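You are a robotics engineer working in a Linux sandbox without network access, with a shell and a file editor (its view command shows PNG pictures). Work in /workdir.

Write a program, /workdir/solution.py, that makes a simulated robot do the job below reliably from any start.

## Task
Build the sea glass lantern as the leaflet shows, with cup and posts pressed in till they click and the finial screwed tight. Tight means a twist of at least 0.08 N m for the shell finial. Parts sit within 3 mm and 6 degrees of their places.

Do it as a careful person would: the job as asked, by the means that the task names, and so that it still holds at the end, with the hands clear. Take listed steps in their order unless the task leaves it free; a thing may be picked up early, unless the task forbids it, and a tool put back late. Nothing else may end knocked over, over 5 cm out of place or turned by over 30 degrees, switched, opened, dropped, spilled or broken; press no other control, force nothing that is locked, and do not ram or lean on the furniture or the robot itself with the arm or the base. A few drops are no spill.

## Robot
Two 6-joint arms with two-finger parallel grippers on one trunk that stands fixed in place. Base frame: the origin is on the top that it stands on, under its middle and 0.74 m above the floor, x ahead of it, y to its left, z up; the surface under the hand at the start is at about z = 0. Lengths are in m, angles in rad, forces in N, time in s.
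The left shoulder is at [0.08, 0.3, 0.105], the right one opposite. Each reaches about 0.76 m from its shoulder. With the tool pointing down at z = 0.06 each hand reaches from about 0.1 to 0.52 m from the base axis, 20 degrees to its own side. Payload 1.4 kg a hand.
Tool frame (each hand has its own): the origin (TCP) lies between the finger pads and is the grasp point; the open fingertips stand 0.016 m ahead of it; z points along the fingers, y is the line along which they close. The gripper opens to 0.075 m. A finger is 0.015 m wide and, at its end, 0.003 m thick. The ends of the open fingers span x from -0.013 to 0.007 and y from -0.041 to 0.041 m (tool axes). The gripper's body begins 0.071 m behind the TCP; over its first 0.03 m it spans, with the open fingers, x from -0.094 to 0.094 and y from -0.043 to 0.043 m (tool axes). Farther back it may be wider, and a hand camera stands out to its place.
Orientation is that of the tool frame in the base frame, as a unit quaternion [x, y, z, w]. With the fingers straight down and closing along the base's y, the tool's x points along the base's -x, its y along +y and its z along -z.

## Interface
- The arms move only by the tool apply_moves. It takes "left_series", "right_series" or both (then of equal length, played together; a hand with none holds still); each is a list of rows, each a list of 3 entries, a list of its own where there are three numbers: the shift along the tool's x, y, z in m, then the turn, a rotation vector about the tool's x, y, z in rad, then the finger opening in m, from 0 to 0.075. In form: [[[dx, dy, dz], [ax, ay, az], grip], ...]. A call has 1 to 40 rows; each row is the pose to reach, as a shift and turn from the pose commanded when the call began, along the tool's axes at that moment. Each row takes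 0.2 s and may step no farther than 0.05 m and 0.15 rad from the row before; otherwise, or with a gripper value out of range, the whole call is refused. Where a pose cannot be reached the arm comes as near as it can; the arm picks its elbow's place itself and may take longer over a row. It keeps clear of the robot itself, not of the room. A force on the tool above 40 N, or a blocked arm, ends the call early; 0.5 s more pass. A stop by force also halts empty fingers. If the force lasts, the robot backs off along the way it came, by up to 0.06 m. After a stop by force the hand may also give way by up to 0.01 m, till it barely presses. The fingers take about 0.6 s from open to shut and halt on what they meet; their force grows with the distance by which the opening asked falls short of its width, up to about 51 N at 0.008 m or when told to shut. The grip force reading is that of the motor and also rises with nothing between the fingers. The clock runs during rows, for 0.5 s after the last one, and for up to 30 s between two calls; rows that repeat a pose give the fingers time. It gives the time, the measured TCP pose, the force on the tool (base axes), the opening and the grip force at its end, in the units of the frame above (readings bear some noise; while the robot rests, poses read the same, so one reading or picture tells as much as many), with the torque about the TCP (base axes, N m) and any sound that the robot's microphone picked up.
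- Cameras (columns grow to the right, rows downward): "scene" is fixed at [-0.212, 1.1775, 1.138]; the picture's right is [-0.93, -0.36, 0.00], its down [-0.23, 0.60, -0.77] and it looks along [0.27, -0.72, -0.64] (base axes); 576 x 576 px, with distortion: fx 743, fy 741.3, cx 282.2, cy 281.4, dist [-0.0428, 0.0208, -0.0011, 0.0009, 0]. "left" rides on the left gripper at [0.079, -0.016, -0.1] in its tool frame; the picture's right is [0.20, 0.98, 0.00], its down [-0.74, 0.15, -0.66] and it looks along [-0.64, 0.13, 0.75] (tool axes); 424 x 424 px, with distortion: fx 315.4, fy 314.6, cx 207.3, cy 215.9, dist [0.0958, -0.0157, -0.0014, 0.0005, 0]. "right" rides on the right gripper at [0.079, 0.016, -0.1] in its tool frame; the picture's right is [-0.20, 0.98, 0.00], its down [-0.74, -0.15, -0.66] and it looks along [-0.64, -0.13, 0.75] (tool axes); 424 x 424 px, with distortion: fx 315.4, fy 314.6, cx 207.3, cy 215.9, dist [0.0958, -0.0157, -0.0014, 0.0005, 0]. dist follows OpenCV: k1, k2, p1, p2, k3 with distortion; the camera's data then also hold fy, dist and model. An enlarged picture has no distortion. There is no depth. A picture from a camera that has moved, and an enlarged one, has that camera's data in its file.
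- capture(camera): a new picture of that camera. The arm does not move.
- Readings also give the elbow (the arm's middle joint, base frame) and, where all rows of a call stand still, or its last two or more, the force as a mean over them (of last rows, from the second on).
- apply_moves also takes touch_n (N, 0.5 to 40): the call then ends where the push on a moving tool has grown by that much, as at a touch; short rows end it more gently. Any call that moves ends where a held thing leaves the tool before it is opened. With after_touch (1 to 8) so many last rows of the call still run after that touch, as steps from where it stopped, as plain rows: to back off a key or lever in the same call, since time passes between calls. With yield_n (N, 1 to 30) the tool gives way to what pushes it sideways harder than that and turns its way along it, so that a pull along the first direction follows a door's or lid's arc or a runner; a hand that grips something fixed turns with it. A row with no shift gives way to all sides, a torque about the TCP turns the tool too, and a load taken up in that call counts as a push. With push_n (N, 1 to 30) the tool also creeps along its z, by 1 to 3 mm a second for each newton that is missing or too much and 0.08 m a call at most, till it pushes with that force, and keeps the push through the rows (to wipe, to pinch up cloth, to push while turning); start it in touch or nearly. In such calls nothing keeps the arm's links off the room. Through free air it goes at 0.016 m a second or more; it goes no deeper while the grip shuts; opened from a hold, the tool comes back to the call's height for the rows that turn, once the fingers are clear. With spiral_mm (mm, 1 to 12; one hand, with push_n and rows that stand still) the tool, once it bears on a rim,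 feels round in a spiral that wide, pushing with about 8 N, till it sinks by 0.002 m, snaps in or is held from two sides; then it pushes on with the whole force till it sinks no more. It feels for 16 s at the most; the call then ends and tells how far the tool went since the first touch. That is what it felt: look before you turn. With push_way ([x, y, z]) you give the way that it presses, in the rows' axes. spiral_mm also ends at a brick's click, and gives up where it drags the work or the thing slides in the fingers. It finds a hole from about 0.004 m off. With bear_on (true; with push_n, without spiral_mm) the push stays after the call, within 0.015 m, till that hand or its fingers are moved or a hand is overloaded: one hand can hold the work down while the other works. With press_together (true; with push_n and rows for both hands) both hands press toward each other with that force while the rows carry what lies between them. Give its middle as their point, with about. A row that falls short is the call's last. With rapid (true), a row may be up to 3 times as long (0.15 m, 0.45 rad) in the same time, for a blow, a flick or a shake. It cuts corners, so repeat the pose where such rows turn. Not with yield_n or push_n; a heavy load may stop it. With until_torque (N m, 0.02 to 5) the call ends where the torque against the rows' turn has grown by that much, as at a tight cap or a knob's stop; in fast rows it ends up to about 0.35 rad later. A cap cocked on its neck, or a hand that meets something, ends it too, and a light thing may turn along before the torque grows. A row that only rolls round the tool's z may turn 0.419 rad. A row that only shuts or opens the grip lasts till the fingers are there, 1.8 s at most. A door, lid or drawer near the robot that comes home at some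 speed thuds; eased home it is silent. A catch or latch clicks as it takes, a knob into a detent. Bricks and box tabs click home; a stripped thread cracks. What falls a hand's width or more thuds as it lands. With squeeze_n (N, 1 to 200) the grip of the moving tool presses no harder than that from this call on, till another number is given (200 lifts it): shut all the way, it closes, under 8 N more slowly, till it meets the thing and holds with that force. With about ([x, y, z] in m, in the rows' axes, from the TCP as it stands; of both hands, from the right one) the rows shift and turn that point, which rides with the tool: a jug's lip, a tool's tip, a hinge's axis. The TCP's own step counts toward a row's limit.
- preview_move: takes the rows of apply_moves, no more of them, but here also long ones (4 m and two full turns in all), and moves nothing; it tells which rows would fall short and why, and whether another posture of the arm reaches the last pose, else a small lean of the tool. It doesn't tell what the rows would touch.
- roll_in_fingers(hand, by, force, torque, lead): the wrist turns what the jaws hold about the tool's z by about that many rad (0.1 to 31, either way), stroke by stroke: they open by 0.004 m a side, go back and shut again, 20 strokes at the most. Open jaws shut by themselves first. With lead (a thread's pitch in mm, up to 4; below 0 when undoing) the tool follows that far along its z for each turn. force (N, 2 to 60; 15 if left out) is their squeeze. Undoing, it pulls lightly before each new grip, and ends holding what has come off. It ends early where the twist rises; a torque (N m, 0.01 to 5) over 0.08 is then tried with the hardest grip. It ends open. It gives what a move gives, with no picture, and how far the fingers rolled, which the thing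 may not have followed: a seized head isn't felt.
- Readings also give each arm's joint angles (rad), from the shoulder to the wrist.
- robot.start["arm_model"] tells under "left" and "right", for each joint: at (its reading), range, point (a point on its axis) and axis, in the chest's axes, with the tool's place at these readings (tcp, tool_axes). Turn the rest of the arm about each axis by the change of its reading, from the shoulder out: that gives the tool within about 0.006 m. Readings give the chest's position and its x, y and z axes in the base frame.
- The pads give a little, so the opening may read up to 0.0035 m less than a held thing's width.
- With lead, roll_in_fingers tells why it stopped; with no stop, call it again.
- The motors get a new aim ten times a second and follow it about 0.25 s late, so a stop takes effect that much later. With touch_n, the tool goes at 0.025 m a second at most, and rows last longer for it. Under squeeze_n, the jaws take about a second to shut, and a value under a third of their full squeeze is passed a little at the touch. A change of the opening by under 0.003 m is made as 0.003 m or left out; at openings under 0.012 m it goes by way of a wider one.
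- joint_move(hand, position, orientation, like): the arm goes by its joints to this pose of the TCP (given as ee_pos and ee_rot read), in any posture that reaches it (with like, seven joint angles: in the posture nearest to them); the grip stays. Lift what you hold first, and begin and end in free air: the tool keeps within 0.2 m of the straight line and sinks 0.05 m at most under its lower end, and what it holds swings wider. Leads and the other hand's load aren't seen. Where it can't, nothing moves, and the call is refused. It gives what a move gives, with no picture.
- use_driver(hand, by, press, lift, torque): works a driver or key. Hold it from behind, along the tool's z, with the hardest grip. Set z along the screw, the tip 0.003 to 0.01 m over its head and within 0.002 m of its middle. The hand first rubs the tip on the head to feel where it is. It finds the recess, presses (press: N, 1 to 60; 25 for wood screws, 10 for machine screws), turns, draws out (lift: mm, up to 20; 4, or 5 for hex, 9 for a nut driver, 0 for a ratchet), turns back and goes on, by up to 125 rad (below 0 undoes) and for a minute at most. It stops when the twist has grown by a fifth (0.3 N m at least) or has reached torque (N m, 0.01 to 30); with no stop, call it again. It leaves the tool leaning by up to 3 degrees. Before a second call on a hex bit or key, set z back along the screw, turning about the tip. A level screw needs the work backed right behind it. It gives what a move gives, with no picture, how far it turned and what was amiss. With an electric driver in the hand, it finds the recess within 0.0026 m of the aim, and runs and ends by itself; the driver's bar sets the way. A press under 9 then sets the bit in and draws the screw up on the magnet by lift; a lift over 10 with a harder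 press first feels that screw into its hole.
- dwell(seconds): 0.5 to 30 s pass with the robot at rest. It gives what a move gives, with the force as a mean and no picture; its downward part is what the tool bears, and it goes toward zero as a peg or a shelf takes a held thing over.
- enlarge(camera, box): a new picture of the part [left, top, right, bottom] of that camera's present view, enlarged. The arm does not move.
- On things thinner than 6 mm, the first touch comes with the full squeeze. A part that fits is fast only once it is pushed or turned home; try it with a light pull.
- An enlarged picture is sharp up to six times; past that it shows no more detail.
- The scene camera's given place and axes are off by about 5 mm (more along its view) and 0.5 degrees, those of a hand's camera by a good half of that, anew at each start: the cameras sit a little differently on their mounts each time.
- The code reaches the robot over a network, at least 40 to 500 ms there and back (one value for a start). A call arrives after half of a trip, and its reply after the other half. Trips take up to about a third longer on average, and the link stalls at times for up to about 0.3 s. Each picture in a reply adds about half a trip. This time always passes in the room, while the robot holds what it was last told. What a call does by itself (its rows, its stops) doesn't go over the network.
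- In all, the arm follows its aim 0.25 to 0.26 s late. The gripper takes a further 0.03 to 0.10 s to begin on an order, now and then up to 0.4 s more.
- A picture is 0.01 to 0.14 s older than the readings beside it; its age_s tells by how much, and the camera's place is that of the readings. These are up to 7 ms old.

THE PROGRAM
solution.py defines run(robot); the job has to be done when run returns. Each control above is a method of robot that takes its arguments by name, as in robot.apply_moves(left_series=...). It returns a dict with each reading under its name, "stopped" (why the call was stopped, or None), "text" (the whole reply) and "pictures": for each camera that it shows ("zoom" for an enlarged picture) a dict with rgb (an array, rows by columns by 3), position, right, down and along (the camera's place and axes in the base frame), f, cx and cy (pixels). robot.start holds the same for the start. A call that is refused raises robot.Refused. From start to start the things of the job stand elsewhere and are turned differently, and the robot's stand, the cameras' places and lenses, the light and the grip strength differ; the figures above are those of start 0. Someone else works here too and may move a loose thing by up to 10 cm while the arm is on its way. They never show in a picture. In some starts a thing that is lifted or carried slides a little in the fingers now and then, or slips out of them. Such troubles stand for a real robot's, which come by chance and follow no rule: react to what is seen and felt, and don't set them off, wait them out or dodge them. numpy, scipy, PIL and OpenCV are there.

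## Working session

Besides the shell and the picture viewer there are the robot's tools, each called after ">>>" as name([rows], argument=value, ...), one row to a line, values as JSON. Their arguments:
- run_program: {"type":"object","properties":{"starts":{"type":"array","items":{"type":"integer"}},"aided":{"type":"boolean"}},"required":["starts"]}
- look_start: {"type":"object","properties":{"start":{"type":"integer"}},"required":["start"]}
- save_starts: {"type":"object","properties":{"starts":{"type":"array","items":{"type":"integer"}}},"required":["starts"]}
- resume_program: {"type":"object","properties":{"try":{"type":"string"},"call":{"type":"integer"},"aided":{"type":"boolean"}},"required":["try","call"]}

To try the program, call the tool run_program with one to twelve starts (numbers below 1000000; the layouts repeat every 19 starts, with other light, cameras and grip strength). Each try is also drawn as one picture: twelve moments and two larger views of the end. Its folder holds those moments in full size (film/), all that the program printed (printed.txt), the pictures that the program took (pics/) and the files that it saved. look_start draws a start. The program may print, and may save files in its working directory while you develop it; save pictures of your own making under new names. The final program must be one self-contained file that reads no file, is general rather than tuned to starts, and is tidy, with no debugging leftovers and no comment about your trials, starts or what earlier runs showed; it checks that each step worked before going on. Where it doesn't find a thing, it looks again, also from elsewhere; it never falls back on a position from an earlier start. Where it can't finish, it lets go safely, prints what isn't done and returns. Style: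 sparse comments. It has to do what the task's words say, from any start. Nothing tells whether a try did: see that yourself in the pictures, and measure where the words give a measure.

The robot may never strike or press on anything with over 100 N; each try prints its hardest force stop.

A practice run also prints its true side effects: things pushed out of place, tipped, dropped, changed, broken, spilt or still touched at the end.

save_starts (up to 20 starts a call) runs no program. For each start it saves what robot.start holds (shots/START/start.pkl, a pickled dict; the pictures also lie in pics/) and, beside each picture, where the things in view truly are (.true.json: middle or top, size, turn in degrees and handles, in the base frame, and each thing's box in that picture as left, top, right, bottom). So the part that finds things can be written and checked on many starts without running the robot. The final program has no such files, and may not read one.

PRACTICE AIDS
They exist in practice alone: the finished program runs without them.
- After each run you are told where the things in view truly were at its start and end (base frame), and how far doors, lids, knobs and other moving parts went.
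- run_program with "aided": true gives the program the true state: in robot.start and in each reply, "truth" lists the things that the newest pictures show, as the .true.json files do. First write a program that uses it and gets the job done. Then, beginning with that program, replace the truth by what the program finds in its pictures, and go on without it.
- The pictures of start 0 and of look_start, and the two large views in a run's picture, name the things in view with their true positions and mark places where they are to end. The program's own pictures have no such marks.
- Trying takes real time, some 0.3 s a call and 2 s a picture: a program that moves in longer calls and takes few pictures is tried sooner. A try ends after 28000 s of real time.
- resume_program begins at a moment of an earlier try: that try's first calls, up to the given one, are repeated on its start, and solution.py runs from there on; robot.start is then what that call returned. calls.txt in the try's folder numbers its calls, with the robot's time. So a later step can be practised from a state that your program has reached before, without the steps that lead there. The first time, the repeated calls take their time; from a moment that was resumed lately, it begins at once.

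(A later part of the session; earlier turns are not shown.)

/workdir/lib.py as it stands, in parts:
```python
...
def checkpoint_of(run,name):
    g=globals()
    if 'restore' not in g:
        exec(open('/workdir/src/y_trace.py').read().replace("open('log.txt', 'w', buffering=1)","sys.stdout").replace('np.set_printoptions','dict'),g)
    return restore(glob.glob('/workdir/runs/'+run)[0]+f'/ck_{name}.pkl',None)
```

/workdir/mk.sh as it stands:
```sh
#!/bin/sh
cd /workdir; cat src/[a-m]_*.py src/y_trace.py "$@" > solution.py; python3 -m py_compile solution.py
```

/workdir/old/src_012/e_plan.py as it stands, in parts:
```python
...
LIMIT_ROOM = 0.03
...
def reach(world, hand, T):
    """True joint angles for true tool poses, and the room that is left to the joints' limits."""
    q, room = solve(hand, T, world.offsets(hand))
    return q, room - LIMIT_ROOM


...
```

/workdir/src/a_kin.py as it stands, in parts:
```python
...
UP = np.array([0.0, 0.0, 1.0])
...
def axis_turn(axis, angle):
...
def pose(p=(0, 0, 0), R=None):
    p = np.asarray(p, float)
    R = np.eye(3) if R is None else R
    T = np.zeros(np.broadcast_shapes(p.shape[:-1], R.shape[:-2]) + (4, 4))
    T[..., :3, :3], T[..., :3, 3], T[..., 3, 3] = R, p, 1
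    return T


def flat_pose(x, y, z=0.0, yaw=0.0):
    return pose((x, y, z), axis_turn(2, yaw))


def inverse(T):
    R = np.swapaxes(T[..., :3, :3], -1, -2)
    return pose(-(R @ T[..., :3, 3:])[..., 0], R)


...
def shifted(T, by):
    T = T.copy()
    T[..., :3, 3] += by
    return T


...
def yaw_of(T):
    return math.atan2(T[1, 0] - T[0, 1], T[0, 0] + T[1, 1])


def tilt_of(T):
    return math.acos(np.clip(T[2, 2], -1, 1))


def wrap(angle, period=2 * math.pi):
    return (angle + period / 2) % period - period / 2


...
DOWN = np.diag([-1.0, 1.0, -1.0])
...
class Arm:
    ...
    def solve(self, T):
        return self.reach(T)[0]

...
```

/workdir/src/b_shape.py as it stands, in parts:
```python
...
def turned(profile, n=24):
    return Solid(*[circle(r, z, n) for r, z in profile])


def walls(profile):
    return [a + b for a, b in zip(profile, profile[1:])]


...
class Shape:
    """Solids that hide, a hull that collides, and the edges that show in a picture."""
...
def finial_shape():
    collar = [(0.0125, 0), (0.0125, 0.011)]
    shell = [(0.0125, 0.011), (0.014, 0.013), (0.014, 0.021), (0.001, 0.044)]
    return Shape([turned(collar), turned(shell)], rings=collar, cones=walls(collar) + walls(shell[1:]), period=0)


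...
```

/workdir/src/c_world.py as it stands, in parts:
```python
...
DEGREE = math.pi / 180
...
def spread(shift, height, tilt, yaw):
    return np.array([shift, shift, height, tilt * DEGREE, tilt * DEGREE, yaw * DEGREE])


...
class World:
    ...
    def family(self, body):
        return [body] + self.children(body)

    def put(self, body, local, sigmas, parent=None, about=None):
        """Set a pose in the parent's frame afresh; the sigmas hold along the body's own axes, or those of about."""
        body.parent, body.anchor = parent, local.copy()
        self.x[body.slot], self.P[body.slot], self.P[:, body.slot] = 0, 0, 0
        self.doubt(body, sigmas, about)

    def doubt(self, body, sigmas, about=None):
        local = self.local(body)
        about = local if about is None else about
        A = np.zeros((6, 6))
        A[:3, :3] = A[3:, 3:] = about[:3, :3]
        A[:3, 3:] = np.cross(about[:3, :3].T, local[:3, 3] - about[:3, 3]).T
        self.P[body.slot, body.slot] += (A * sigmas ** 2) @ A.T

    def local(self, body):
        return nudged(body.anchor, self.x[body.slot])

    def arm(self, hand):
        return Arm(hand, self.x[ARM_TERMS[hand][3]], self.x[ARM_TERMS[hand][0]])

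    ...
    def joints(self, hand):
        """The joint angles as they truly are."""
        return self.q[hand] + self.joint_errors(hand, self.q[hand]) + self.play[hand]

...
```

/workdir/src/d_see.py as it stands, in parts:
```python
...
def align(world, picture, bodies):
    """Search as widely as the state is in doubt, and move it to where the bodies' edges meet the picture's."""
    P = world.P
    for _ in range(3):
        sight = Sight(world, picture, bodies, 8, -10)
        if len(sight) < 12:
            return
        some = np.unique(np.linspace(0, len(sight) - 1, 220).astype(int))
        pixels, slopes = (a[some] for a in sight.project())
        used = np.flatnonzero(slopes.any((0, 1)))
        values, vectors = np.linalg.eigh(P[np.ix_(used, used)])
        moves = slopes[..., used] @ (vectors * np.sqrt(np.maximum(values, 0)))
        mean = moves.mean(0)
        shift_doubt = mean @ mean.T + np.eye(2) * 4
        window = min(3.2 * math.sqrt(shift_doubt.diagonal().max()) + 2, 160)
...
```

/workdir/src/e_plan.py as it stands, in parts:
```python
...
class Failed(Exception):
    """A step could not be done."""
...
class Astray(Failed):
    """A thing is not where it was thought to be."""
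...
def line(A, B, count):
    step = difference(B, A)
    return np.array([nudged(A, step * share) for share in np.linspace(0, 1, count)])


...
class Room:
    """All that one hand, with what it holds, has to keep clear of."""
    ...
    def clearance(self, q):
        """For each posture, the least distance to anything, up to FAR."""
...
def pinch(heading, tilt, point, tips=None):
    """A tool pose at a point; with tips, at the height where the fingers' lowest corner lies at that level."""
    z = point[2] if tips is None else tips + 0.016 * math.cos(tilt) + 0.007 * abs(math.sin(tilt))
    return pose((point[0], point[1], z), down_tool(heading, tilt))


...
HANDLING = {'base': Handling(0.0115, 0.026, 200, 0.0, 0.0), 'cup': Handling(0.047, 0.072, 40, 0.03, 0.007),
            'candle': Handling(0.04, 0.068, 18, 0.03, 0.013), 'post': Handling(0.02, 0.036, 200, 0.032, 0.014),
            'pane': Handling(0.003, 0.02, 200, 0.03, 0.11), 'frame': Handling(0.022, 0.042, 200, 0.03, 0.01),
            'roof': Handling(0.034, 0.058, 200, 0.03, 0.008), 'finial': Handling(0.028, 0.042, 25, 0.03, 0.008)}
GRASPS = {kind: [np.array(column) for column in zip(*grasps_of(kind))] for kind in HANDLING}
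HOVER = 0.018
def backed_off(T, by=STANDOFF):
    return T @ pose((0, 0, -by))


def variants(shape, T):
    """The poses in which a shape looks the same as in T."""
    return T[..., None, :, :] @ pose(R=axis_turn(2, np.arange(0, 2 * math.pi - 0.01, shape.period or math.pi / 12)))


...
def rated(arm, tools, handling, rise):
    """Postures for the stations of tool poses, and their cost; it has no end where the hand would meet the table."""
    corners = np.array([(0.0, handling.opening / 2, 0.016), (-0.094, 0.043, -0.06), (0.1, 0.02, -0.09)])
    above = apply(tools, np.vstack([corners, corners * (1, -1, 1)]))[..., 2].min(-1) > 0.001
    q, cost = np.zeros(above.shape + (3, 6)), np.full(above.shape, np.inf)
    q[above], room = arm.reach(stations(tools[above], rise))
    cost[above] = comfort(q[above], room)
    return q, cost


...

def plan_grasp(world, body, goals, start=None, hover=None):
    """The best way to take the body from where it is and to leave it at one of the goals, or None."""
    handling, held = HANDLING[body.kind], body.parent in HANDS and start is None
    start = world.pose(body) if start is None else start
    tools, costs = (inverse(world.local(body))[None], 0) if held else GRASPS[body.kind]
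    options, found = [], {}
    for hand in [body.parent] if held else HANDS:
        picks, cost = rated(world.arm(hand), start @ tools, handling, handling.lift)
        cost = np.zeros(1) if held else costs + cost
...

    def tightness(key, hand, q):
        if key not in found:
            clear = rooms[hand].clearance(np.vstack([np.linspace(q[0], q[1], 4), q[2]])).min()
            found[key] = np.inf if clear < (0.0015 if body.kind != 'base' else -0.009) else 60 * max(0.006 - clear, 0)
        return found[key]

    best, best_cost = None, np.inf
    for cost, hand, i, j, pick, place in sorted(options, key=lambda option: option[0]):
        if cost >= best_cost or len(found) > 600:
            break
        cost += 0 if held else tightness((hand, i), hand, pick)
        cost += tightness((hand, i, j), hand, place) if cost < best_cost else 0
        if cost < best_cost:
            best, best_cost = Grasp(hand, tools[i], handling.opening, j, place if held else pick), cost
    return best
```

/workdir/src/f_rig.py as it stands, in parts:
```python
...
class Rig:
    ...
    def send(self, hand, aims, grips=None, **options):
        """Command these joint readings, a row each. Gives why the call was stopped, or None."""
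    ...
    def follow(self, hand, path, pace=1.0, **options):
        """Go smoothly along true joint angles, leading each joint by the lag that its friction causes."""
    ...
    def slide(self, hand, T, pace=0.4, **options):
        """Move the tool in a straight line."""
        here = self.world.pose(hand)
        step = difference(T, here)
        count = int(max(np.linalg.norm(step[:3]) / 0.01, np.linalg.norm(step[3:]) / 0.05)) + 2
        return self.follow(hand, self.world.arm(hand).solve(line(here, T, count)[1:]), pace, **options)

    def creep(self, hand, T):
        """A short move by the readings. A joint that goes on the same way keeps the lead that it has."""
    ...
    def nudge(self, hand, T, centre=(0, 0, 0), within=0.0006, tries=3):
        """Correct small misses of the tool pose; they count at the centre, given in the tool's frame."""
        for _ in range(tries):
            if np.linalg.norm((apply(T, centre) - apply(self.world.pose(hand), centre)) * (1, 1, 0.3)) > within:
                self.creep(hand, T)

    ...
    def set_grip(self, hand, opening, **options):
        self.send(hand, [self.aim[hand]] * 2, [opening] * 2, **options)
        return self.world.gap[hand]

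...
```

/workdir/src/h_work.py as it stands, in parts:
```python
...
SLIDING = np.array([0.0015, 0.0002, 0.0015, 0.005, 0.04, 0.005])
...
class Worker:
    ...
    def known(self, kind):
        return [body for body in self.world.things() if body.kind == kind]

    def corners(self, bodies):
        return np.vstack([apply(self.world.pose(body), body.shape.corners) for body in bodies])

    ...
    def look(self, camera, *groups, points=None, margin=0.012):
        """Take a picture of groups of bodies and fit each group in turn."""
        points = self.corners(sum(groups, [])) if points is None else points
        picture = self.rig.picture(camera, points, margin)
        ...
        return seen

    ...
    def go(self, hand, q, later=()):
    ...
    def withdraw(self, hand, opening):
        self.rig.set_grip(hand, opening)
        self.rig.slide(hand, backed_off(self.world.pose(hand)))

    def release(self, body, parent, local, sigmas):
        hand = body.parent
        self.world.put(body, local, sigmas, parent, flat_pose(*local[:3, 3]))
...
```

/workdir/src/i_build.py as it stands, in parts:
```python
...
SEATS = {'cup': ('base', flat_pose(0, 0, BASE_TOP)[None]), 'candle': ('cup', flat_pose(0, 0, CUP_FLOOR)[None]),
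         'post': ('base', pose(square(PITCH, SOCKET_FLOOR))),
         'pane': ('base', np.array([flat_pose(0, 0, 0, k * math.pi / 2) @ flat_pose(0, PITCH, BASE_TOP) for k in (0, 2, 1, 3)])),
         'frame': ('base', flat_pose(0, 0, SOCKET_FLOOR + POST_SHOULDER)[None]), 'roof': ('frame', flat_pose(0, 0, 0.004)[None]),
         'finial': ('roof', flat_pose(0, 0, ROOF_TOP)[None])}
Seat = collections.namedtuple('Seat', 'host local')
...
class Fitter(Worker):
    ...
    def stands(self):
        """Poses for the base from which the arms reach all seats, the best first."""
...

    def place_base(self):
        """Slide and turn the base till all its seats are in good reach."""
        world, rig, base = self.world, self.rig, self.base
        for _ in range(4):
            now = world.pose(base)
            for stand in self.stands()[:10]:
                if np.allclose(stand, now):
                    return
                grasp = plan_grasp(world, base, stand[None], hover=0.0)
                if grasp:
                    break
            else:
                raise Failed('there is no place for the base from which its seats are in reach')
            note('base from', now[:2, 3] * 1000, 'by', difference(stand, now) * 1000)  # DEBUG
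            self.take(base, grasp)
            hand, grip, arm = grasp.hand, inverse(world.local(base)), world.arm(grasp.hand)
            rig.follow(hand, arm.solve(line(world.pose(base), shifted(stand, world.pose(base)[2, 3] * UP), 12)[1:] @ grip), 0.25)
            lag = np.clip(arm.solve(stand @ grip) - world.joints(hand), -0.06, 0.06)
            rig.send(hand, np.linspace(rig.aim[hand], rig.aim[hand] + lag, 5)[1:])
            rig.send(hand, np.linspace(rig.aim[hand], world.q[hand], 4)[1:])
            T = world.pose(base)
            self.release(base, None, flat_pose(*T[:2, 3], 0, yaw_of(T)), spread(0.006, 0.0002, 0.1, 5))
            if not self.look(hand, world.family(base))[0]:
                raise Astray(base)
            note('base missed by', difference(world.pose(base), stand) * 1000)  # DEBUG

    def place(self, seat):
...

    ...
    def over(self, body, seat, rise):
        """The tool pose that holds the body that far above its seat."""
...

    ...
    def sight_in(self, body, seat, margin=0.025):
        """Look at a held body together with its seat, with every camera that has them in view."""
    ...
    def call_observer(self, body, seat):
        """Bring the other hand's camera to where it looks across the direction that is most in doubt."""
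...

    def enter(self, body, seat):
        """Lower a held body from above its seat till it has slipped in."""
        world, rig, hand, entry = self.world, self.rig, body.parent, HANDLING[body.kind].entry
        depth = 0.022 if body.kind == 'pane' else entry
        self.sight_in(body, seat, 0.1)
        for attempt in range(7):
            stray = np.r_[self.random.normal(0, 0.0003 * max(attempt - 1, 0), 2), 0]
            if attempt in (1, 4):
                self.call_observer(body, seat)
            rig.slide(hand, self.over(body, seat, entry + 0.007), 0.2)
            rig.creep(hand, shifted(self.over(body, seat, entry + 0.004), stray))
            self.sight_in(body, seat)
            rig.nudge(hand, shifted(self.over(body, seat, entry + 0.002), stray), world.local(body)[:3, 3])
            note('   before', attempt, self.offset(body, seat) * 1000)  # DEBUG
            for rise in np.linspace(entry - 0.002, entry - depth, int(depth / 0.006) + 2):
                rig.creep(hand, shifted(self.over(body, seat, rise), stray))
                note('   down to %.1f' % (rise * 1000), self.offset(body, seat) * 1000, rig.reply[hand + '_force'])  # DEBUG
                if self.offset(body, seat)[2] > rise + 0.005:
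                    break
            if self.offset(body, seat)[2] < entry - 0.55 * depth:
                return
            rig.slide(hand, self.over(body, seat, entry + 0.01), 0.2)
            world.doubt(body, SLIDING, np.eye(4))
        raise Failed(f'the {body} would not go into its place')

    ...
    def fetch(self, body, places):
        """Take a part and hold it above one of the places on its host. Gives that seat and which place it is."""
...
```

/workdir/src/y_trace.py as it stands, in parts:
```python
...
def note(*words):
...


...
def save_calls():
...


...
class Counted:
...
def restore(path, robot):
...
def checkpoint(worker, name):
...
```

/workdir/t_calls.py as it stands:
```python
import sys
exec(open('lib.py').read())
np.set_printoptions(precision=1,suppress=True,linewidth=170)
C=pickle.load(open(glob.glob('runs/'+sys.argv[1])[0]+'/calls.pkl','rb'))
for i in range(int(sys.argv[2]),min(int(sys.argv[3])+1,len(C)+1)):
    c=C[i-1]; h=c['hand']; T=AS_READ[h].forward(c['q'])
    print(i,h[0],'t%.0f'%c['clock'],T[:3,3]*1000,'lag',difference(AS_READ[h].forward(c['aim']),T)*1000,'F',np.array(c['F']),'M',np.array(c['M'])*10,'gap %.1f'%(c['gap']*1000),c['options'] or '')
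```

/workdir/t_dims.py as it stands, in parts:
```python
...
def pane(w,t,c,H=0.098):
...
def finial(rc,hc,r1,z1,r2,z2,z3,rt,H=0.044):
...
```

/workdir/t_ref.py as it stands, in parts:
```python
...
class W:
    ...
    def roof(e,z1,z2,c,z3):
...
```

View /workdir/pics/v.png

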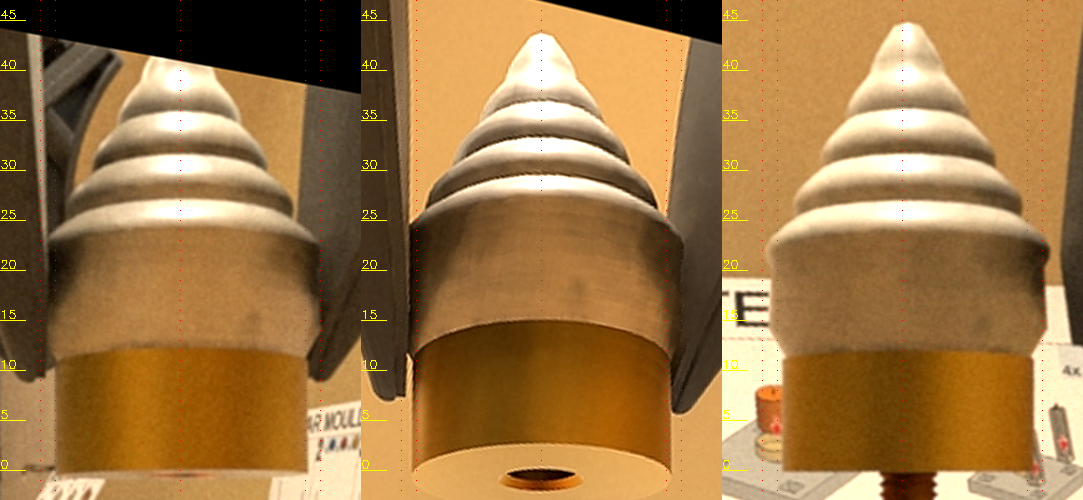

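```bash
cd /workdir && python3 - <<'E'
s=open('src/b_shape.py').read()
s=s.replace("""    shell = [(0.0125, 0.011), (0.014, 0.013), (0.014, 0.021), (0.001, 0.044)]
    return Shape([turned(collar), turned(shell)], rings=collar, cones=walls(collar) + walls(shell[1:]), period=0)""",
"""    shell = [(0.0124, 0.011), (0.0138, 0.0145), (0.0138, 0.0222), (0.0014, 0.044)]
    return Shape([turned(collar), turned(shell)], rings=collar + [(0.0041, 0), shell[2]], cones=walls(collar) + walls(shell), period=0)""")
open('src/b_shape.py','w').write(s)
E
cat > t_pane.py <<'E'
exec(open('lib.py').read())
np.set_printoptions(precision=2,suppress=True,linewidth=170)
for s in (3,7):
    k=checkpoint_of(f'013_start{s}','failed'); w=k.world
    b=[p for p in k.known('pane') if p.parent is not k.base][0]
    print(s,'base',w.pose(k.base)[:3,3],yaw_of(w.pose(k.base))/DEGREE,'pane',w.pose(b)[:3,3])
    handling=HANDLING['pane']; tools,costs=GRASPS['pane']; arm=w.arm('right')
    picks,c1=rated(arm,w.pose(b)@tools,handling,handling.lift)
    room=Room(w,'right',handling.opening,[b],())
    def cl(q): return room.clearance(np.vstack([np.linspace(q[0],q[1],4),q[2]]))*1000
    for n,seat in enumerate(SEATS['pane'][1]):
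        goals=variants(b.shape,w.pose(k.base)@seat)
        pl,c2=rated(arm,goals@tools[:,None],handling,handling.entry+HOVER)
        ok=np.argwhere(np.isfinite(c1[:,None]+c2))
        print(' seat',n,goals[0,:3,3],len(ok),'places alone',np.isfinite(c2).sum(),'picks',np.isfinite(c1).sum())
        for i,j in ok[:5]: print('    ',i,j,'tilt %.0f'%(tilt_of(tools[i]@pose(R=DOWN))/DEGREE),cl(picks[i]),cl(pl[i,j]),pl[i,j,1])
E
OMP_NUM_THREADS=1 python3 t_pane.py; grep -h "base from\|base missed" runs/013_start[37]/log.txt
```

```text
3 base [ 0.18 -0.02 -0.  ] -82.09151354698393 pane [ 0.41 -0.35  0.01]
 seat 0 [ 0.23 -0.02  0.03] 15 places alone 30 picks 26
     11 1 tilt 21 [50.   50.   50.   38.17 50.  ] [16.24  7.74  7.8   7.92 50.  ] [0.98 0.11 1.82 0.95 0.26 0.69]
     12 1 tilt 26 [50. 50. 50. 50. 50.] [27.67 11.28  7.64  7.96 50.  ] [0.95 0.05 1.84 0.92 0.32 0.71]
     13 1 tilt 26 [50.   50.   50.   45.24 50.  ] [21.08  7.62  7.66  7.94 50.  ] [0.95 0.05 1.87 0.89 0.32 0.7 ]
     14 1 tilt 26 [50.   50.   50.   38.24 50.  ] [14.08  7.63  7.68  7.92 50.  ] [0.95 0.05 1.89 0.87 0.32 0.7 ]
     15 1 tilt 31 [50. 50. 50. 50. 50.] [25.54  9.66  7.51  7.97 50.  ] [0.92 0.   1.91 0.84 0.39 0.71]
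 seat 1 [ 0.14 -0.03  0.03] 17 places alone 34 picks 26
     9 0 tilt 21 [50. 50. 50. 50. 50.] [30.52 12.93  7.82  8.1  50.  ] [ 1.25 -0.12  1.99  0.95  0.18  0.43]
     10 0 tilt 21 [50.   50.   50.   45.17 50.  ] [23.52  7.81  7.85  8.07 50.  ] [ 1.25 -0.11  2.01  0.92  0.18  0.43]
     11 0 tilt 21 [50.   50.   50.   38.17 50.  ] [16.52  7.8   7.88  8.03 50.  ] [ 1.25 -0.11  2.04  0.89  0.18  0.42]
     12 0 tilt 26 [50. 50. 50. 50. 50.] [27.78 11.55  7.65  8.11 50.  ] [ 1.22 -0.19  2.06  0.87  0.22  0.43]
     13 0 tilt 26 [50.   50.   50.   45.24 50.  ] [21.35  7.65  7.68  8.08 50.  ] [ 1.23 -0.18  2.09  0.84  0.22  0.43]
 seat 2 [0.18 0.03 0.03] 6 places alone 12 picks 26
     20 0 tilt 36 [50.  50.  50.  38.7 50. ] [-8.85 -4.6  -1.86 -9.62 50.  ] [ 1.37  0.14  1.82  0.95 -0.56 -1.16]
     21 0 tilt 41 [50. 50. 50. 50. 50.] [-13.04  -7.63  -1.55  -7.91  50.  ] [ 1.4   0.11  1.81  0.96 -0.65 -1.18]
     22 0 tilt 41 [50.  50.  50.  46.1 50. ] [-16.93  -9.07  -7.67 -13.04  50.  ] [ 1.4   0.12  1.84  0.94 -0.65 -1.18]
     23 0 tilt 46 [50. 50. 50. 50. 50.] [-23.54 -11.63 -13.2  -15.76  50.  ] [ 1.43  0.1   1.86  0.92 -0.74 -1.19]
     24 0 tilt 46 [50.   50.   50.   45.29 50.  ] [-25.68 -15.16 -19.02 -20.3   47.42] [ 1.43  0.1   1.88  0.89 -0.74 -1.19]
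 seat 3 [ 0.19 -0.07  0.03] 12 places alone 24 picks 26
     14 1 tilt 26 [50.   50.   50.   38.24 50.  ] [14.31  6.89  6.91  8.36 50.  ] [ 1.14 -0.16  2.08  0.97 -0.36 -0.96]
     15 1 tilt 31 [50. 50. 50. 50. 50.] [25.41  9.22  6.83  8.34 50.  ] [ 1.18 -0.2   2.08  0.98 -0.44 -0.98]
     16 1 tilt 31 [50.   50.   50.   45.41 50.  ] [18.81  6.79  6.81  8.34 50.  ] [ 1.18 -0.2   2.1   0.96 -0.44 -0.98]
     17 1 tilt 31 [50.   50.   50.   38.41 50.  ] [11.81  6.77  6.79  8.35 50.  ] [ 1.18 -0.2   2.13  0.93 -0.44 -0.98]
     18 1 tilt 36 [50. 50. 50. 50. 50.] [23.    7.3   6.72  8.33 50.  ] [ 1.23 -0.23  2.12  0.94 -0.53 -1.  ]
7 base [ 0.19 -0.08 -0.  ] 6.300514943018945 pane [ 0.37 -0.35  0.01]
 seat 0 [ 0.18 -0.03  0.03] 7 places alone 14 picks 26
     19 0 tilt 36 [24.53 21.16 15.32 11.57 19.56] [ 4.57  5.07 10.54  0.28 50.  ] [ 1.26 -0.06  1.99  0.93 -0.55 -1.07]
     20 0 tilt 36 [23.39 18.63 13.64  8.45 16.46] [ 0.85  3.17  1.68 -4.74 50.  ] [ 1.26 -0.05  2.01  0.9  -0.55 -1.07]
     21 0 tilt 41 [25.54 21.01 16.31 12.18 22.07] [-2.68  0.41  1.92 -3.13 50.  ] [ 1.3  -0.08  2.01  0.9  -0.64 -1.09]
     22 0 tilt 41 [23.57 18.71 15.16  9.22 19.55] [-5.9  -0.86 -3.96 -7.96 50.  ] [ 1.3  -0.08  2.03  0.88 -0.64 -1.09]
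     23 0 tilt 46 [24.54 20.83 15.   12.18 21.21] [-11.16  -3.82  -9.33 -10.51  50.  ] [ 1.34 -0.1   2.05  0.85 -0.73 -1.1 ]
 seat 1 [ 0.19 -0.13  0.03] 10 places alone 20 picks 26
     16 1 tilt 31 [25.54 21.29 15.45 12.17 19.56] [19.08  5.81  6.05  8.31 50.  ] [ 1.01 -0.38  2.23  0.94 -0.4  -0.83]
     17 1 tilt 31 [23.51 18.77 15.43  8.45 17.6 ] [12.08  5.85  6.1   8.38 50.  ] [ 1.01 -0.38  2.26  0.92 -0.4  -0.83]
     18 1 tilt 36 [25.54 22.49 18.59 12.18 22.08] [23.26  7.09  5.81  8.25 50.  ] [ 1.06 -0.42  2.25  0.92 -0.49 -0.85]
     19 1 tilt 36 [24.53 21.16 15.32 11.57 19.56] [16.27  5.62  5.85  8.32 50.  ] [ 1.06 -0.42  2.28  0.89 -0.49 -0.85]
     20 1 tilt 36 [23.39 18.63 13.64  8.45 16.46] [ 9.27  5.66  5.89  8.33 50.  ] [ 1.06 -0.42  2.3   0.87 -0.49 -0.85]
 seat 2 [ 0.14 -0.08  0.03] 14 places alone 28 picks 26
     12 0 tilt 26 [30.76 22.73 18.88 12.45 22.08] [28.3  18.5  18.61 14.   50.  ] [ 1.07 -0.35  2.17  0.95  0.26  0.56]
     13 0 tilt 26 [25.54 21.4  15.55 12.17 19.56] [21.53 15.86 14.15 12.13 50.  ] [ 1.07 -0.34  2.2   0.92  0.26  0.56]
     14 0 tilt 26 [24.53 19.77 15.54  8.45 18.61] [14.53 12.78 14.14 11.14 50.  ] [ 1.07 -0.34  2.22  0.89  0.26  0.56]
     15 0 tilt 31 [28.25 22.62 18.77 12.18 22.08] [26.03 16.94 18.24 13.97 50.  ] [ 1.03 -0.4   2.23  0.88  0.32  0.57]
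     16 0 tilt 31 [25.54 21.29 15.45 12.17 19.56] [19.03 15.29 13.22 11.36 50.  ] [ 1.03 -0.4   2.25  0.85  0.32  0.57]
 seat 3 [ 0.24 -0.07  0.03] 12 places alone 24 picks 26
     14 1 tilt 26 [24.53 19.77 15.54  8.45 18.61] [14.17 12.15 13.51 11.38 50.  ] [ 0.78 -0.06  1.99  0.92  0.35  0.85]
     15 1 tilt 31 [28.25 22.62 18.77 12.18 22.08] [25.67 16.36 17.65 14.26 50.  ] [ 0.75 -0.1   1.99  0.91  0.43  0.86]
     16 1 tilt 31 [25.54 21.29 15.45 12.17 19.56] [18.67 14.68 12.62 10.95 50.  ] [ 0.75 -0.1   2.02  0.89  0.43  0.86]
     17 1 tilt 31 [23.51 18.77 15.43  8.45 17.6 ] [11.67 11.03 12.58 10.34 50.  ] [ 0.75 -0.1   2.04  0.86  0.43  0.86]
     18 1 tilt 36 [25.54 22.49 18.59 12.18 22.08] [22.86 14.33 15.39 14.83 50.  ] [ 0.71 -0.14  2.05  0.85  0.51  0.87]
  85 base from [158.87 -80.89] by [ 38.97  22.5    0.11  -0.73   0.44 290.26]
 101 base missed by [ -8.7  -21.    -0.     0.03   0.34  -4.1 ]
```

```bash
cd /workdir && for s in 7 12 9; do echo == $s; grep -n "base from\|take base\|base missed" runs/013_start$s/log.txt | cut -c1-150; python3 t_calls.py 013_start$s 19 31 | grep -A5 -B1 "squeeze_n': 200" | head -8; done
```

```text
== 7
33:  85 base from [158.87 -80.89] by [ 38.97  22.5    0.11  -0.73   0.44 290.26]
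34:  85 take base right tilt 0 [ 1.35 -0.1   2.28  0.96  0.01  0.04]
39: 101 base missed by [ -8.7  -21.    -0.     0.03   0.34  -4.1 ]
22 r t118 [ 100.  -132.8   39.5] lag [-0.8 -1.7 -3.1 -1.7 12.1 -1.6] F [-2.  -2.2  1.1] M [-1.1  0.  -0.7] gap 26.4 
23 r t120 [ 100.2 -133.2   39. ] lag [-1.  -1.3 -2.6 -0.6  7.7 -1.4] F [-0.3  3.9  2. ] M [-1.6 -2.3  0.1] gap 11.3 {'squeeze_n': 200}
24 r t124 [ 128.7 -150.1   40. ] lag [ 25.2  23.3  -1.5  86.3 -92.3  40. ] F [-8.3 -5.5 -1.4] M [ 0.3 -2.1 -1.5] gap 11.6 
25 r t125 [ 140.9 -147.2   40.3] lag [  33.9   35.8    2.   136.9 -141.2   29.8] F [-8.5 -6.  -2.1] M [-0.8  0.5 -1. ] gap 11.6 
26 r t126 [ 142.5 -149.3   41.2] lag [-1.6  2.1 -0.9 10.9  5.9 -5.1] F [ 0.1 -2.3 -1.4] M [-0.8 -0.3  0.1] gap 11.6 
27 r t128 [ 142.3 -149.2   41.2] lag [-1.4  2.  -0.9 10.8  8.7 -5.3] F [ 0.2 -1.1  0. ] M [ 0.1 -0.2  0.2] gap 26.4 
28 r t130 [ 146.3 -144.2  104.6] lag [ 0.1  1.1  4.1 12.9  0.6  1.2] F [-0.8  0.3 -2.2] M [ 0.3 -0.5 -0.3] gap 26.4 
== 12
33:  73 base from [ 381.47 -126.22] by [-50.    86.6   -0.     0.87   0.43 177.53]
34:  73 take base right tilt 0 [ 0.22  0.55  1.49  1.11 -0.   -0.42]
39:  95 base missed by [ 21.67 -22.27   0.01  -0.16  -0.09 -15.15]
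22 r t105 [ 413.4 -198.2   34.3] lag [-1.6 -0.9 -5.9  5.2 14.  -1.5] F [-0.2 -0.3  1.5] M [-0.5  0.7  0. ] gap 26.2 
23 r t106 [ 413.2 -198.    33.9] lag [-1.4 -1.1 -5.5  3.  12.3 -1.5] F [0.3 0.2 3.2] M [-2.1 -0.2 -0.6] gap 11.4 {'squeeze_n': 200}
24 r t110 [ 401.6 -142.8   35.3] lag [-29.   43.6  -1.7 146.9 110.3  38.4] F [  1.6 -10.4   3.3] M [-0.2 -2.5 -1.5] gap 12.2 
25 r t111 [ 391.  -123.8   36.9] lag [-39.9  45.5  -3.9 151.9 154.2  41.5] F [  5.1 -10.7   2.8] M [-0.1 -0.5 -1.4] gap 11.8 
26 r t112 [ 392.1 -123.8   37.5] lag [-1.1  0.  -0.6 -2.   2.  -0.2] F [-2.3 -2.6 -0.6] M [ 0.6 -0.4  0. ] gap 11.8 
27 r t113 [ 392.5 -123.9   37.6] lag [-1.5  0.1 -0.7 -4.   6.1  1.6] F [3.  2.6 1.9] M [-0.1  0.6 -0.2] gap 25.5 
28 r t116 [ 385.1 -115.7   97.3] lag [  0.8   2.    8.6   8.  -20.8  -1. ] F [ 0.6 -0.5 -1.4] M [ 0.2 -0.3  0.1] gap 25.5 
== 9
34:  82 base from [ 285.02 -198.06] by [ 0.   45.   -0.01  0.92  0.03 48.17]
35:  82 take base right tilt 0 [ 0.09  0.21  1.96  0.97  0.   -0.2 ]
40: 100 base missed by [ -0.03 -10.71   0.01  -0.03  -0.07  20.27]
24 r t114 [ 322.6 -268.8   33.3] lag [  6.6   0.7   4.    6.1 -28.7  -2.9] F [ 0.9  1.1 -1.7] M [-0.7  0.5 -0.2] gap 26.4 
25 r t115 [ 322.7 -268.5   33.3] lag [  6.5   0.4   4.    6.1 -28.7  -6.9] F [-0.6  0.1  0.6] M [-0.8  0.8  0.5] gap 11.5 {'squeeze_n': 200}
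26 r t117 [ 329.  -242.4   33.9] lag [ -2.4  24.2   0.3  90.1  14.5 -28.4] F [-2.5 -8.1 -0.4] M [ 3.  -0.9  1.8] gap 12.1 
27 r t119 [ 327.5 -230.6   34.1] lag [ -3.8  29.9   0.6 113.6  18.3 -38.6] F [ 1.6 -8.1  0.1] M [ 1.3 -0.7  3.4] gap 11.8 
28 r t120 [ 327.  -229.9   33.8] lag [ 0.5 -0.7  0.3 -4.   0.1  2. ] F [ 0.9 -1.2  0. ] M [1.9 0.1 0.6] gap 11.5 
29 r t121 [ 327.  -230.1   33.8] lag [ 0.5 -0.5  0.3 -2.   0.1  2. ] F [-0.2 -0.5 -0.1] M [ 0.5 -0.2  0.4] gap 25.7 
30 r t124 [ 326.7 -227.5   97. ] lag [  1.6   1.6   6.2  -1.  -13.9   0.4] F [-1.5 -0.7 -1.6] M [ 0.3 -0.2  0.4] gap 25.7 
```

```bash
cd /workdir && python3 - <<'E'
def sub(f,a,b,n=1):
    s=open(f).read(); assert a in s,(f,a); open(f,'w').write(s.replace(a,b,n))
f='src/e_plan.py'
sub(f,"""    q, cost = np.zeros(above.shape + (3, 6))""","""    # High up, the wrist turns freely only with the camera under the hand.
    above &= (tools[..., 2, 0] < 0.1) | (tools[..., 2, 3] < 0.1)
    q, cost = np.zeros(above.shape + (3, 6))""")
sub(f,"def plan_grasp(world, body, goals, start=None, hover=None):","def plan_grasp(world, body, goals, start=None, hover=None, spare=0.0):")
sub(f,"""    def tightness(key, hand, q):
        if key not in found:
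            clear = rooms[hand].clearance(np.vstack([np.linspace(q[0], q[1], 4), q[2]])).min()
""","""    def tightness(key, hand, q, spare=0.0):
        if key not in found:
            clear = rooms[hand].clearance(np.vstack([np.linspace(q[0], q[1], 4), q[2]])).min() - spare
""")
sub(f,"tightness((hand, i, j), hand, place)","tightness((hand, i, j), hand, place, spare)")
f='src/i_build.py'
sub(f,"""    def place_base(self):""","""    def serves(self, stand):
        \"\"\"Whether the panes, which are the hardest to place, can reach all their seats on a base that stands there.\"\"\"
        return all(plan_grasp(self.world, pane, variants(pane.shape, stand @ seat), spare=0.008)
                   for seat in SEATS['pane'][1] for pane in self.known('pane')[::3])

    def place_base(self):""")
sub(f,"""            for stand in self.stands()[:10]:
""","""            for stand in filter(self.serves, self.stands()[:40]):
""")
sub(f,"""            lag = np.clip(arm.solve(stand @ grip) - world.joints(hand), -0.06, 0.06)
            rig.send(hand, np.linspace(rig.aim[hand], rig.aim[hand] + lag, 5)[1:])
""","""            for _ in range(3):
                lag = np.clip(arm.solve(stand @ grip) - world.joints(hand), -0.06, 0.06)
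                rig.send(hand, np.linspace(rig.aim[hand], rig.aim[hand] + lag, 5)[1:])
""")
f='src/h_work.py'
sub(f,"""        self.rig.set_grip(hand, opening)
        self.rig.slide(hand, backed_off(self.world.pose(hand)))
""","""        self.rig.set_grip(hand, opening)
        way = line(self.world.pose(hand), backed_off(self.world.pose(hand)), 8)
        reached = np.cumprod(self.world.arm(hand).reach(way)[1] > 0.01 - LIMIT_ROOM).sum()
        self.rig.slide(hand, way[max(reached - 1, 0)])
""")
E
cat > src/j_screw.py <<'E'


# ---------------------------------------------------------------- screwing the finial on

THREAD_START = 0.0062
THREAD_PITCH = 0.001
STROKE_GRASP = pinch(0, math.pi / 4, (0, 0, 0.017)) @ flat_pose(0, 0, -0.008)
STROKE_OPENING = 0.048
# The twist that is read includes up to 0.08 N m of the joints' friction.
TIGHT = 0.08 + 0.1


class Screwer(Fitter):
    """Turns the finial in strokes about the stud, since the hand cannot point straight down at that height."""

    def circling(self, hand, seat, tool, turns, rise):
        return self.world.arm(hand).reach(shifted(self.place(seat), rise * UP) @ pose(R=axis_turn(2, turns)) @ tool)

    def longest_stroke(self, hand, finial, seat, tool, rise):
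        """The longest clockwise run of turns about the stud that the arm can follow."""
        turns = np.arange(540, -180, -4) * DEGREE
        q, room = self.circling(hand, seat, tool, turns, rise)
        free = room > 0.03
        free[free] = Room(self.world, hand, STROKE_OPENING, [finial]).clearance(q[free]) > 0.002
        runs = [turns[list(run)] for good, run in itertools.groupby(range(len(turns)), free.__getitem__) if good]
        stroke = max(runs, key=len, default=())
        if len(stroke) < 6:
            raise Failed('the arm has no room to turn the finial')
        return stroke

    def start_thread(self, finial):
        """Set the finial on the stud, turn it till the thread has it, and open the fingers. Gives the hand and the seat."""
        world, rig = self.world, self.rig
        seat = self.fetch(finial, SEATS['finial'][1])[0]
        hand = finial.parent
        for attempt in range(5):
            turns = self.longest_stroke(hand, finial, seat, inverse(world.local(finial)), THREAD_START)
            seat, turns = Seat(seat.host, seat.local @ flat_pose(0, 0, 0, turns[0])), turns - turns[0]
            self.go(hand, world.arm(hand).solve(self.over(finial, seat, 0.022)))
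            self.sight_in(finial, seat, 0.05)
            if attempt == 1:
                self.call_observer(finial, seat)
            self.aim_at(finial, seat, 0.0003 * attempt)
            for rise in (0.007, 0.003):
                rig.creep(hand, self.over(finial, seat, rise))
            tool = inverse(world.local(finial))
            if self.on_stud(finial, seat):
                rig.follow(hand, self.circling(hand, seat, tool, turns, 0.0025)[0], 0.7)
                seat, turns = Seat(seat.host, seat.local @ flat_pose(0, 0, 0, turns[-1])), turns - turns[-1]
                if self.on_stud(finial, seat):
                    rig.creep(hand, self.over(finial, seat, THREAD_START))
                    tool = inverse(world.local(finial))
                    world.put(finial, inverse(world.pose(self.base)) @ shifted(self.place(seat), THREAD_START * UP),
                              spread(0.0005, 0.001, 1, 0), self.base)
                    rig.set_grip(hand, STROKE_OPENING)
                    rig.follow(hand, self.circling(hand, seat, tool, turns[:len(turns) // 2:-1], THREAD_START)[0])
                    return hand, seat
            rig.slide(hand, shifted(world.pose(hand), 0.018 * UP), 0.2)
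        raise Failed('the finial would not go onto its stud')

    def on_stud(self, finial, seat):
        self.world.doubt(finial, SLIDING, np.eye(4))
        self.sight_in(finial, seat)
        offset = self.offset(finial, seat)
        return offset[2] < THREAD_START + 0.001 and np.linalg.norm(offset[:2]) < 0.002 and np.linalg.norm(offset[3:5]) < 5 * DEGREE

    def height(self, hand, finial, seat):
        """How far the finial is seen to stand above the roof."""
        self.world.doubt(finial, spread(0.0005, 0.001, 0.5, 0))
        if not any(self.look(camera, self.world.family(self.base), points=self.corners([finial]), margin=0.02)[0] for camera in (hand, 'scene')):
            raise Astray(self.base)
        note('   height', self.offset(finial, seat) * 1000)  # DEBUG
        return self.offset(finial, seat)[2]

    def stroke(self, hand, finial, seat, turns, rise, squeeze, **options):
        """Grip, turn through the turns and open. Gives the twist at the end, and whether the turn was stopped early."""
        world, rig = self.world, self.rig
        before = wrap(yaw_of(inverse(self.place(seat)) @ world.pose(hand) @ inverse(STROKE_GRASP)) - turns[0])
        rig.follow(hand, self.circling(hand, seat, STROKE_GRASP, turns[0] + np.linspace(before, 0, 30), rise)[0])
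        if not 0.023 < rig.set_grip(hand, 0.0, squeeze_n=squeeze) < 0.031:
            self.withdraw(hand, STROKE_OPENING)
            raise Astray(finial)
        cut = rig.follow(hand, self.circling(hand, seat, STROKE_GRASP, turns, rise - 0.0015)[0], **options)
        lever = world.pose(hand)[:3, 3] - self.place(seat)[:3, 3]
        twist = (rig.reply[hand + '_ft_torque'] + np.cross(lever, rig.reply[hand + '_force']))[2]
        note('   stroke', squeeze, 'twist %.2f' % twist, rig.reply[hand + '_ft_torque'], rig.reply[hand + '_force'], rig.reply[hand + '_grasp_force'], cut and cut[:80])  # DEBUG
        rig.set_grip(hand, STROKE_OPENING)
        return twist, bool(cut)

    def screw(self, finial):
        """Screw the finial down, then tighten it with a grip that is just firm enough."""
        hand, seat = self.start_thread(finial)
        turns = self.longest_stroke(hand, finial, seat, STROKE_GRASP, 0.0)
        middle = turns[len(turns) // 2 - 2:][:4]
        self.rig.slide(hand, shifted(self.place(seat), THREAD_START * UP) @ flat_pose(0, 0, 0, middle[0]) @ STROKE_GRASP)
        rise, squeeze = THREAD_START, 17
        for count in range(int(10 * 2 * math.pi / np.ptp(turns))):
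            twist, stopped = self.stroke(hand, finial, seat, turns, rise, 13, until_torque=0.12)
            if stopped or twist > 0.12 or count % 3 == 2:
                rise = max(self.height(hand, finial, seat), 0)
            if rise < 0.0013 and (stopped or twist > 0.12):
                twists = [self.stroke(hand, finial, seat, middle, rise, squeeze)[0] for _ in range(2)]
                if min(twists) > TIGHT:
                    return self.withdraw(hand, STROKE_OPENING)
                squeeze = min(squeeze + 3, 26)
        self.withdraw(hand, STROKE_OPENING)
        raise Failed('the finial did not come tight')
E
python3 - <<'E'
def sub(f,a,b,n=1):
    s=open(f).read(); assert a in s,(f,a); open(f,'w').write(s.replace(a,b,n))
f='/workdir/src/i_build.py'
sub(f,"""    def enter(self, body, seat):""","""    def aim_at(self, body, seat, scatter):
        \"\"\"Bring a held body just above the mouth of its seat, off by a chance amount. Gives that amount.\"\"\"
        rig, hand, entry = self.rig, body.parent, HANDLING[body.kind].entry
        stray = np.r_[self.random.normal(0, scatter, 2), 0]
        rig.slide(hand, self.over(body, seat, entry + 0.007), 0.2)
        rig.creep(hand, shifted(self.over(body, seat, entry + 0.004), stray))
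        self.sight_in(body, seat)
        rig.nudge(hand, shifted(self.over(body, seat, entry + 0.002), stray), self.world.local(body)[:3, 3])
        note('   aimed', self.offset(body, seat) * 1000)  # DEBUG
        return stray

    def enter(self, body, seat):""")
sub(f,"""            stray = np.r_[self.random.normal(0, 0.0003 * max(attempt - 1, 0), 2), 0]
            if attempt in (1, 4):
                self.call_observer(body, seat)
            rig.slide(hand, self.over(body, seat, entry + 0.007), 0.2)
            rig.creep(hand, shifted(self.over(body, seat, entry + 0.004), stray))
            self.sight_in(body, seat)
            rig.nudge(hand, shifted(self.over(body, seat, entry + 0.002), stray), world.local(body)[:3, 3])
            note('   before', attempt, self.offset(body, seat) * 1000)  # DEBUG
""","""            if attempt in (1, 4):
                self.call_observer(body, seat)
            stray = self.aim_at(body, seat, 0.0003 * max(attempt - 1, 0))
""")
E
cat > src/x_fin.py <<'E'
def fin_truth(robot):
    t=[t for t in robot.truth or [] if 'finial' in t['name'] or 'roof' in t['name'] or 'base' in t['name']]
    return [(x['centre'],x['yaw'],x['tilt']) for x in t]
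def run(robot):
    robot=Counted(robot); k=restore('/workdir/runs/013_start2/ck_hover.pkl',robot); w=k.world; rig=k.rig; k.__class__=Screwer
    b=k.known('finial')[0]
    try:
        k.screw(b); note('done',fin_truth(robot)); checkpoint(k,'done')
        hand='right'; seat=Seat(k.known('roof')[0],SEATS['finial'][1][0])
        turns=k.longest_stroke(hand,b,seat,STROKE_GRASP,0.0); middle=turns[len(turns)//2-3:][:6][::-1]
        rig.slide(hand,k.place(seat)@flat_pose(0,0,0,middle[0])@STROKE_GRASP)
        for sq in (4,6,8,10,13,16,20,25):
            k.stroke(hand,b,seat,middle,0.0015,sq); k.height(hand,b,seat); note('undo',sq,fin_truth(robot))
    finally: save_calls()
E
./mk.sh src/x_fin.py
```

```text
(no output)
```

>>> resume_program(try="013_start2", call=404, aided=true)

```text
start 2: the program ran to its end; ended at 1107 s after 150 calls; force stops 0; side effects: none; picture: runs/017_start2/film.png
truly, at the start (base frame, m): lantern base middle [0.203, -0.104, 0.017], turned 6.0 degrees; sea glass pane middle [0.421, -0.287, 0.057], turned 13.0 degrees; sea glass pane middle [0.439, -0.365, 0.057], turned 13.0 degrees; sea glass pane middle [0.43, -0.326, 0.057], turned 13.0 degrees; sea glass pane middle [0.448, -0.404, 0.057], turned 13.0 degrees; votive candle middle [0.24, 0.032, 0.025], turned -134.0 degrees; top frame middle [0.201, 0.213, 0.006], turned 83.0 degrees; lantern roof middle [0.183, -0.277, 0.03], turned -173.0 degrees; corner post middle [0.377, 0.188, 0.07], turned -100.0 degrees; corner post middle [0.369, 0.139, 0.07], turned -100.0 degrees; corner post middle [0.36, 0.09, 0.07], turned -100.0 degrees; corner post middle [0.352, 0.04, 0.07], turned -100.0 degrees; candle cup middle [0.408, -0.159, 0.012], turned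 162.0 degrees; shell finial middle [0.317, -0.3, 0.014], turned -106.0 degrees; pane block middle [0.435, -0.345, 0.013], turned -77.0 degrees; post block middle [0.364, 0.114, 0.014], turned -100.0 degrees
truly, at the end (base frame, m): lantern base middle [0.203, -0.104, 0.017], turned 6.0 degrees; sea glass pane middle [0.156, -0.108, 0.075], turned 95.0 degrees; sea glass pane middle [0.199, -0.056, 0.075], turned 6.0 degrees; top frame middle [0.203, -0.103, 0.132], turned 6.0 degrees; lantern roof middle [0.202, -0.103, 0.16], turned 96.0 degrees; corner post middle [0.151, -0.06, 0.074], turned -174.0 degrees; corner post middle [0.247, -0.051, 0.074], turned -174.0 degrees; corner post middle [0.16, -0.156, 0.074], turned -174.0 degrees; shell finial middle [0.202, -0.103, 0.203], turned 74.0 degrees; post block middle [0.364, 0.114, 0.014], turned -100.0 degrees; pane block middle [0.434, -0.345, 0.013], turned -77.0 degrees; lantern leaflet middle [0.619, -0.09, 0.133], turned -90.0 degrees; thumb nut middle [0.545, 0.51, 0.008], turned 90.0 degrees; wick bar middle [0.48, 0.58, 0.007], turned -90.0 degrees; wick pin middle [0.569, 0.589, 0.066], turned 90.0 degrees
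```

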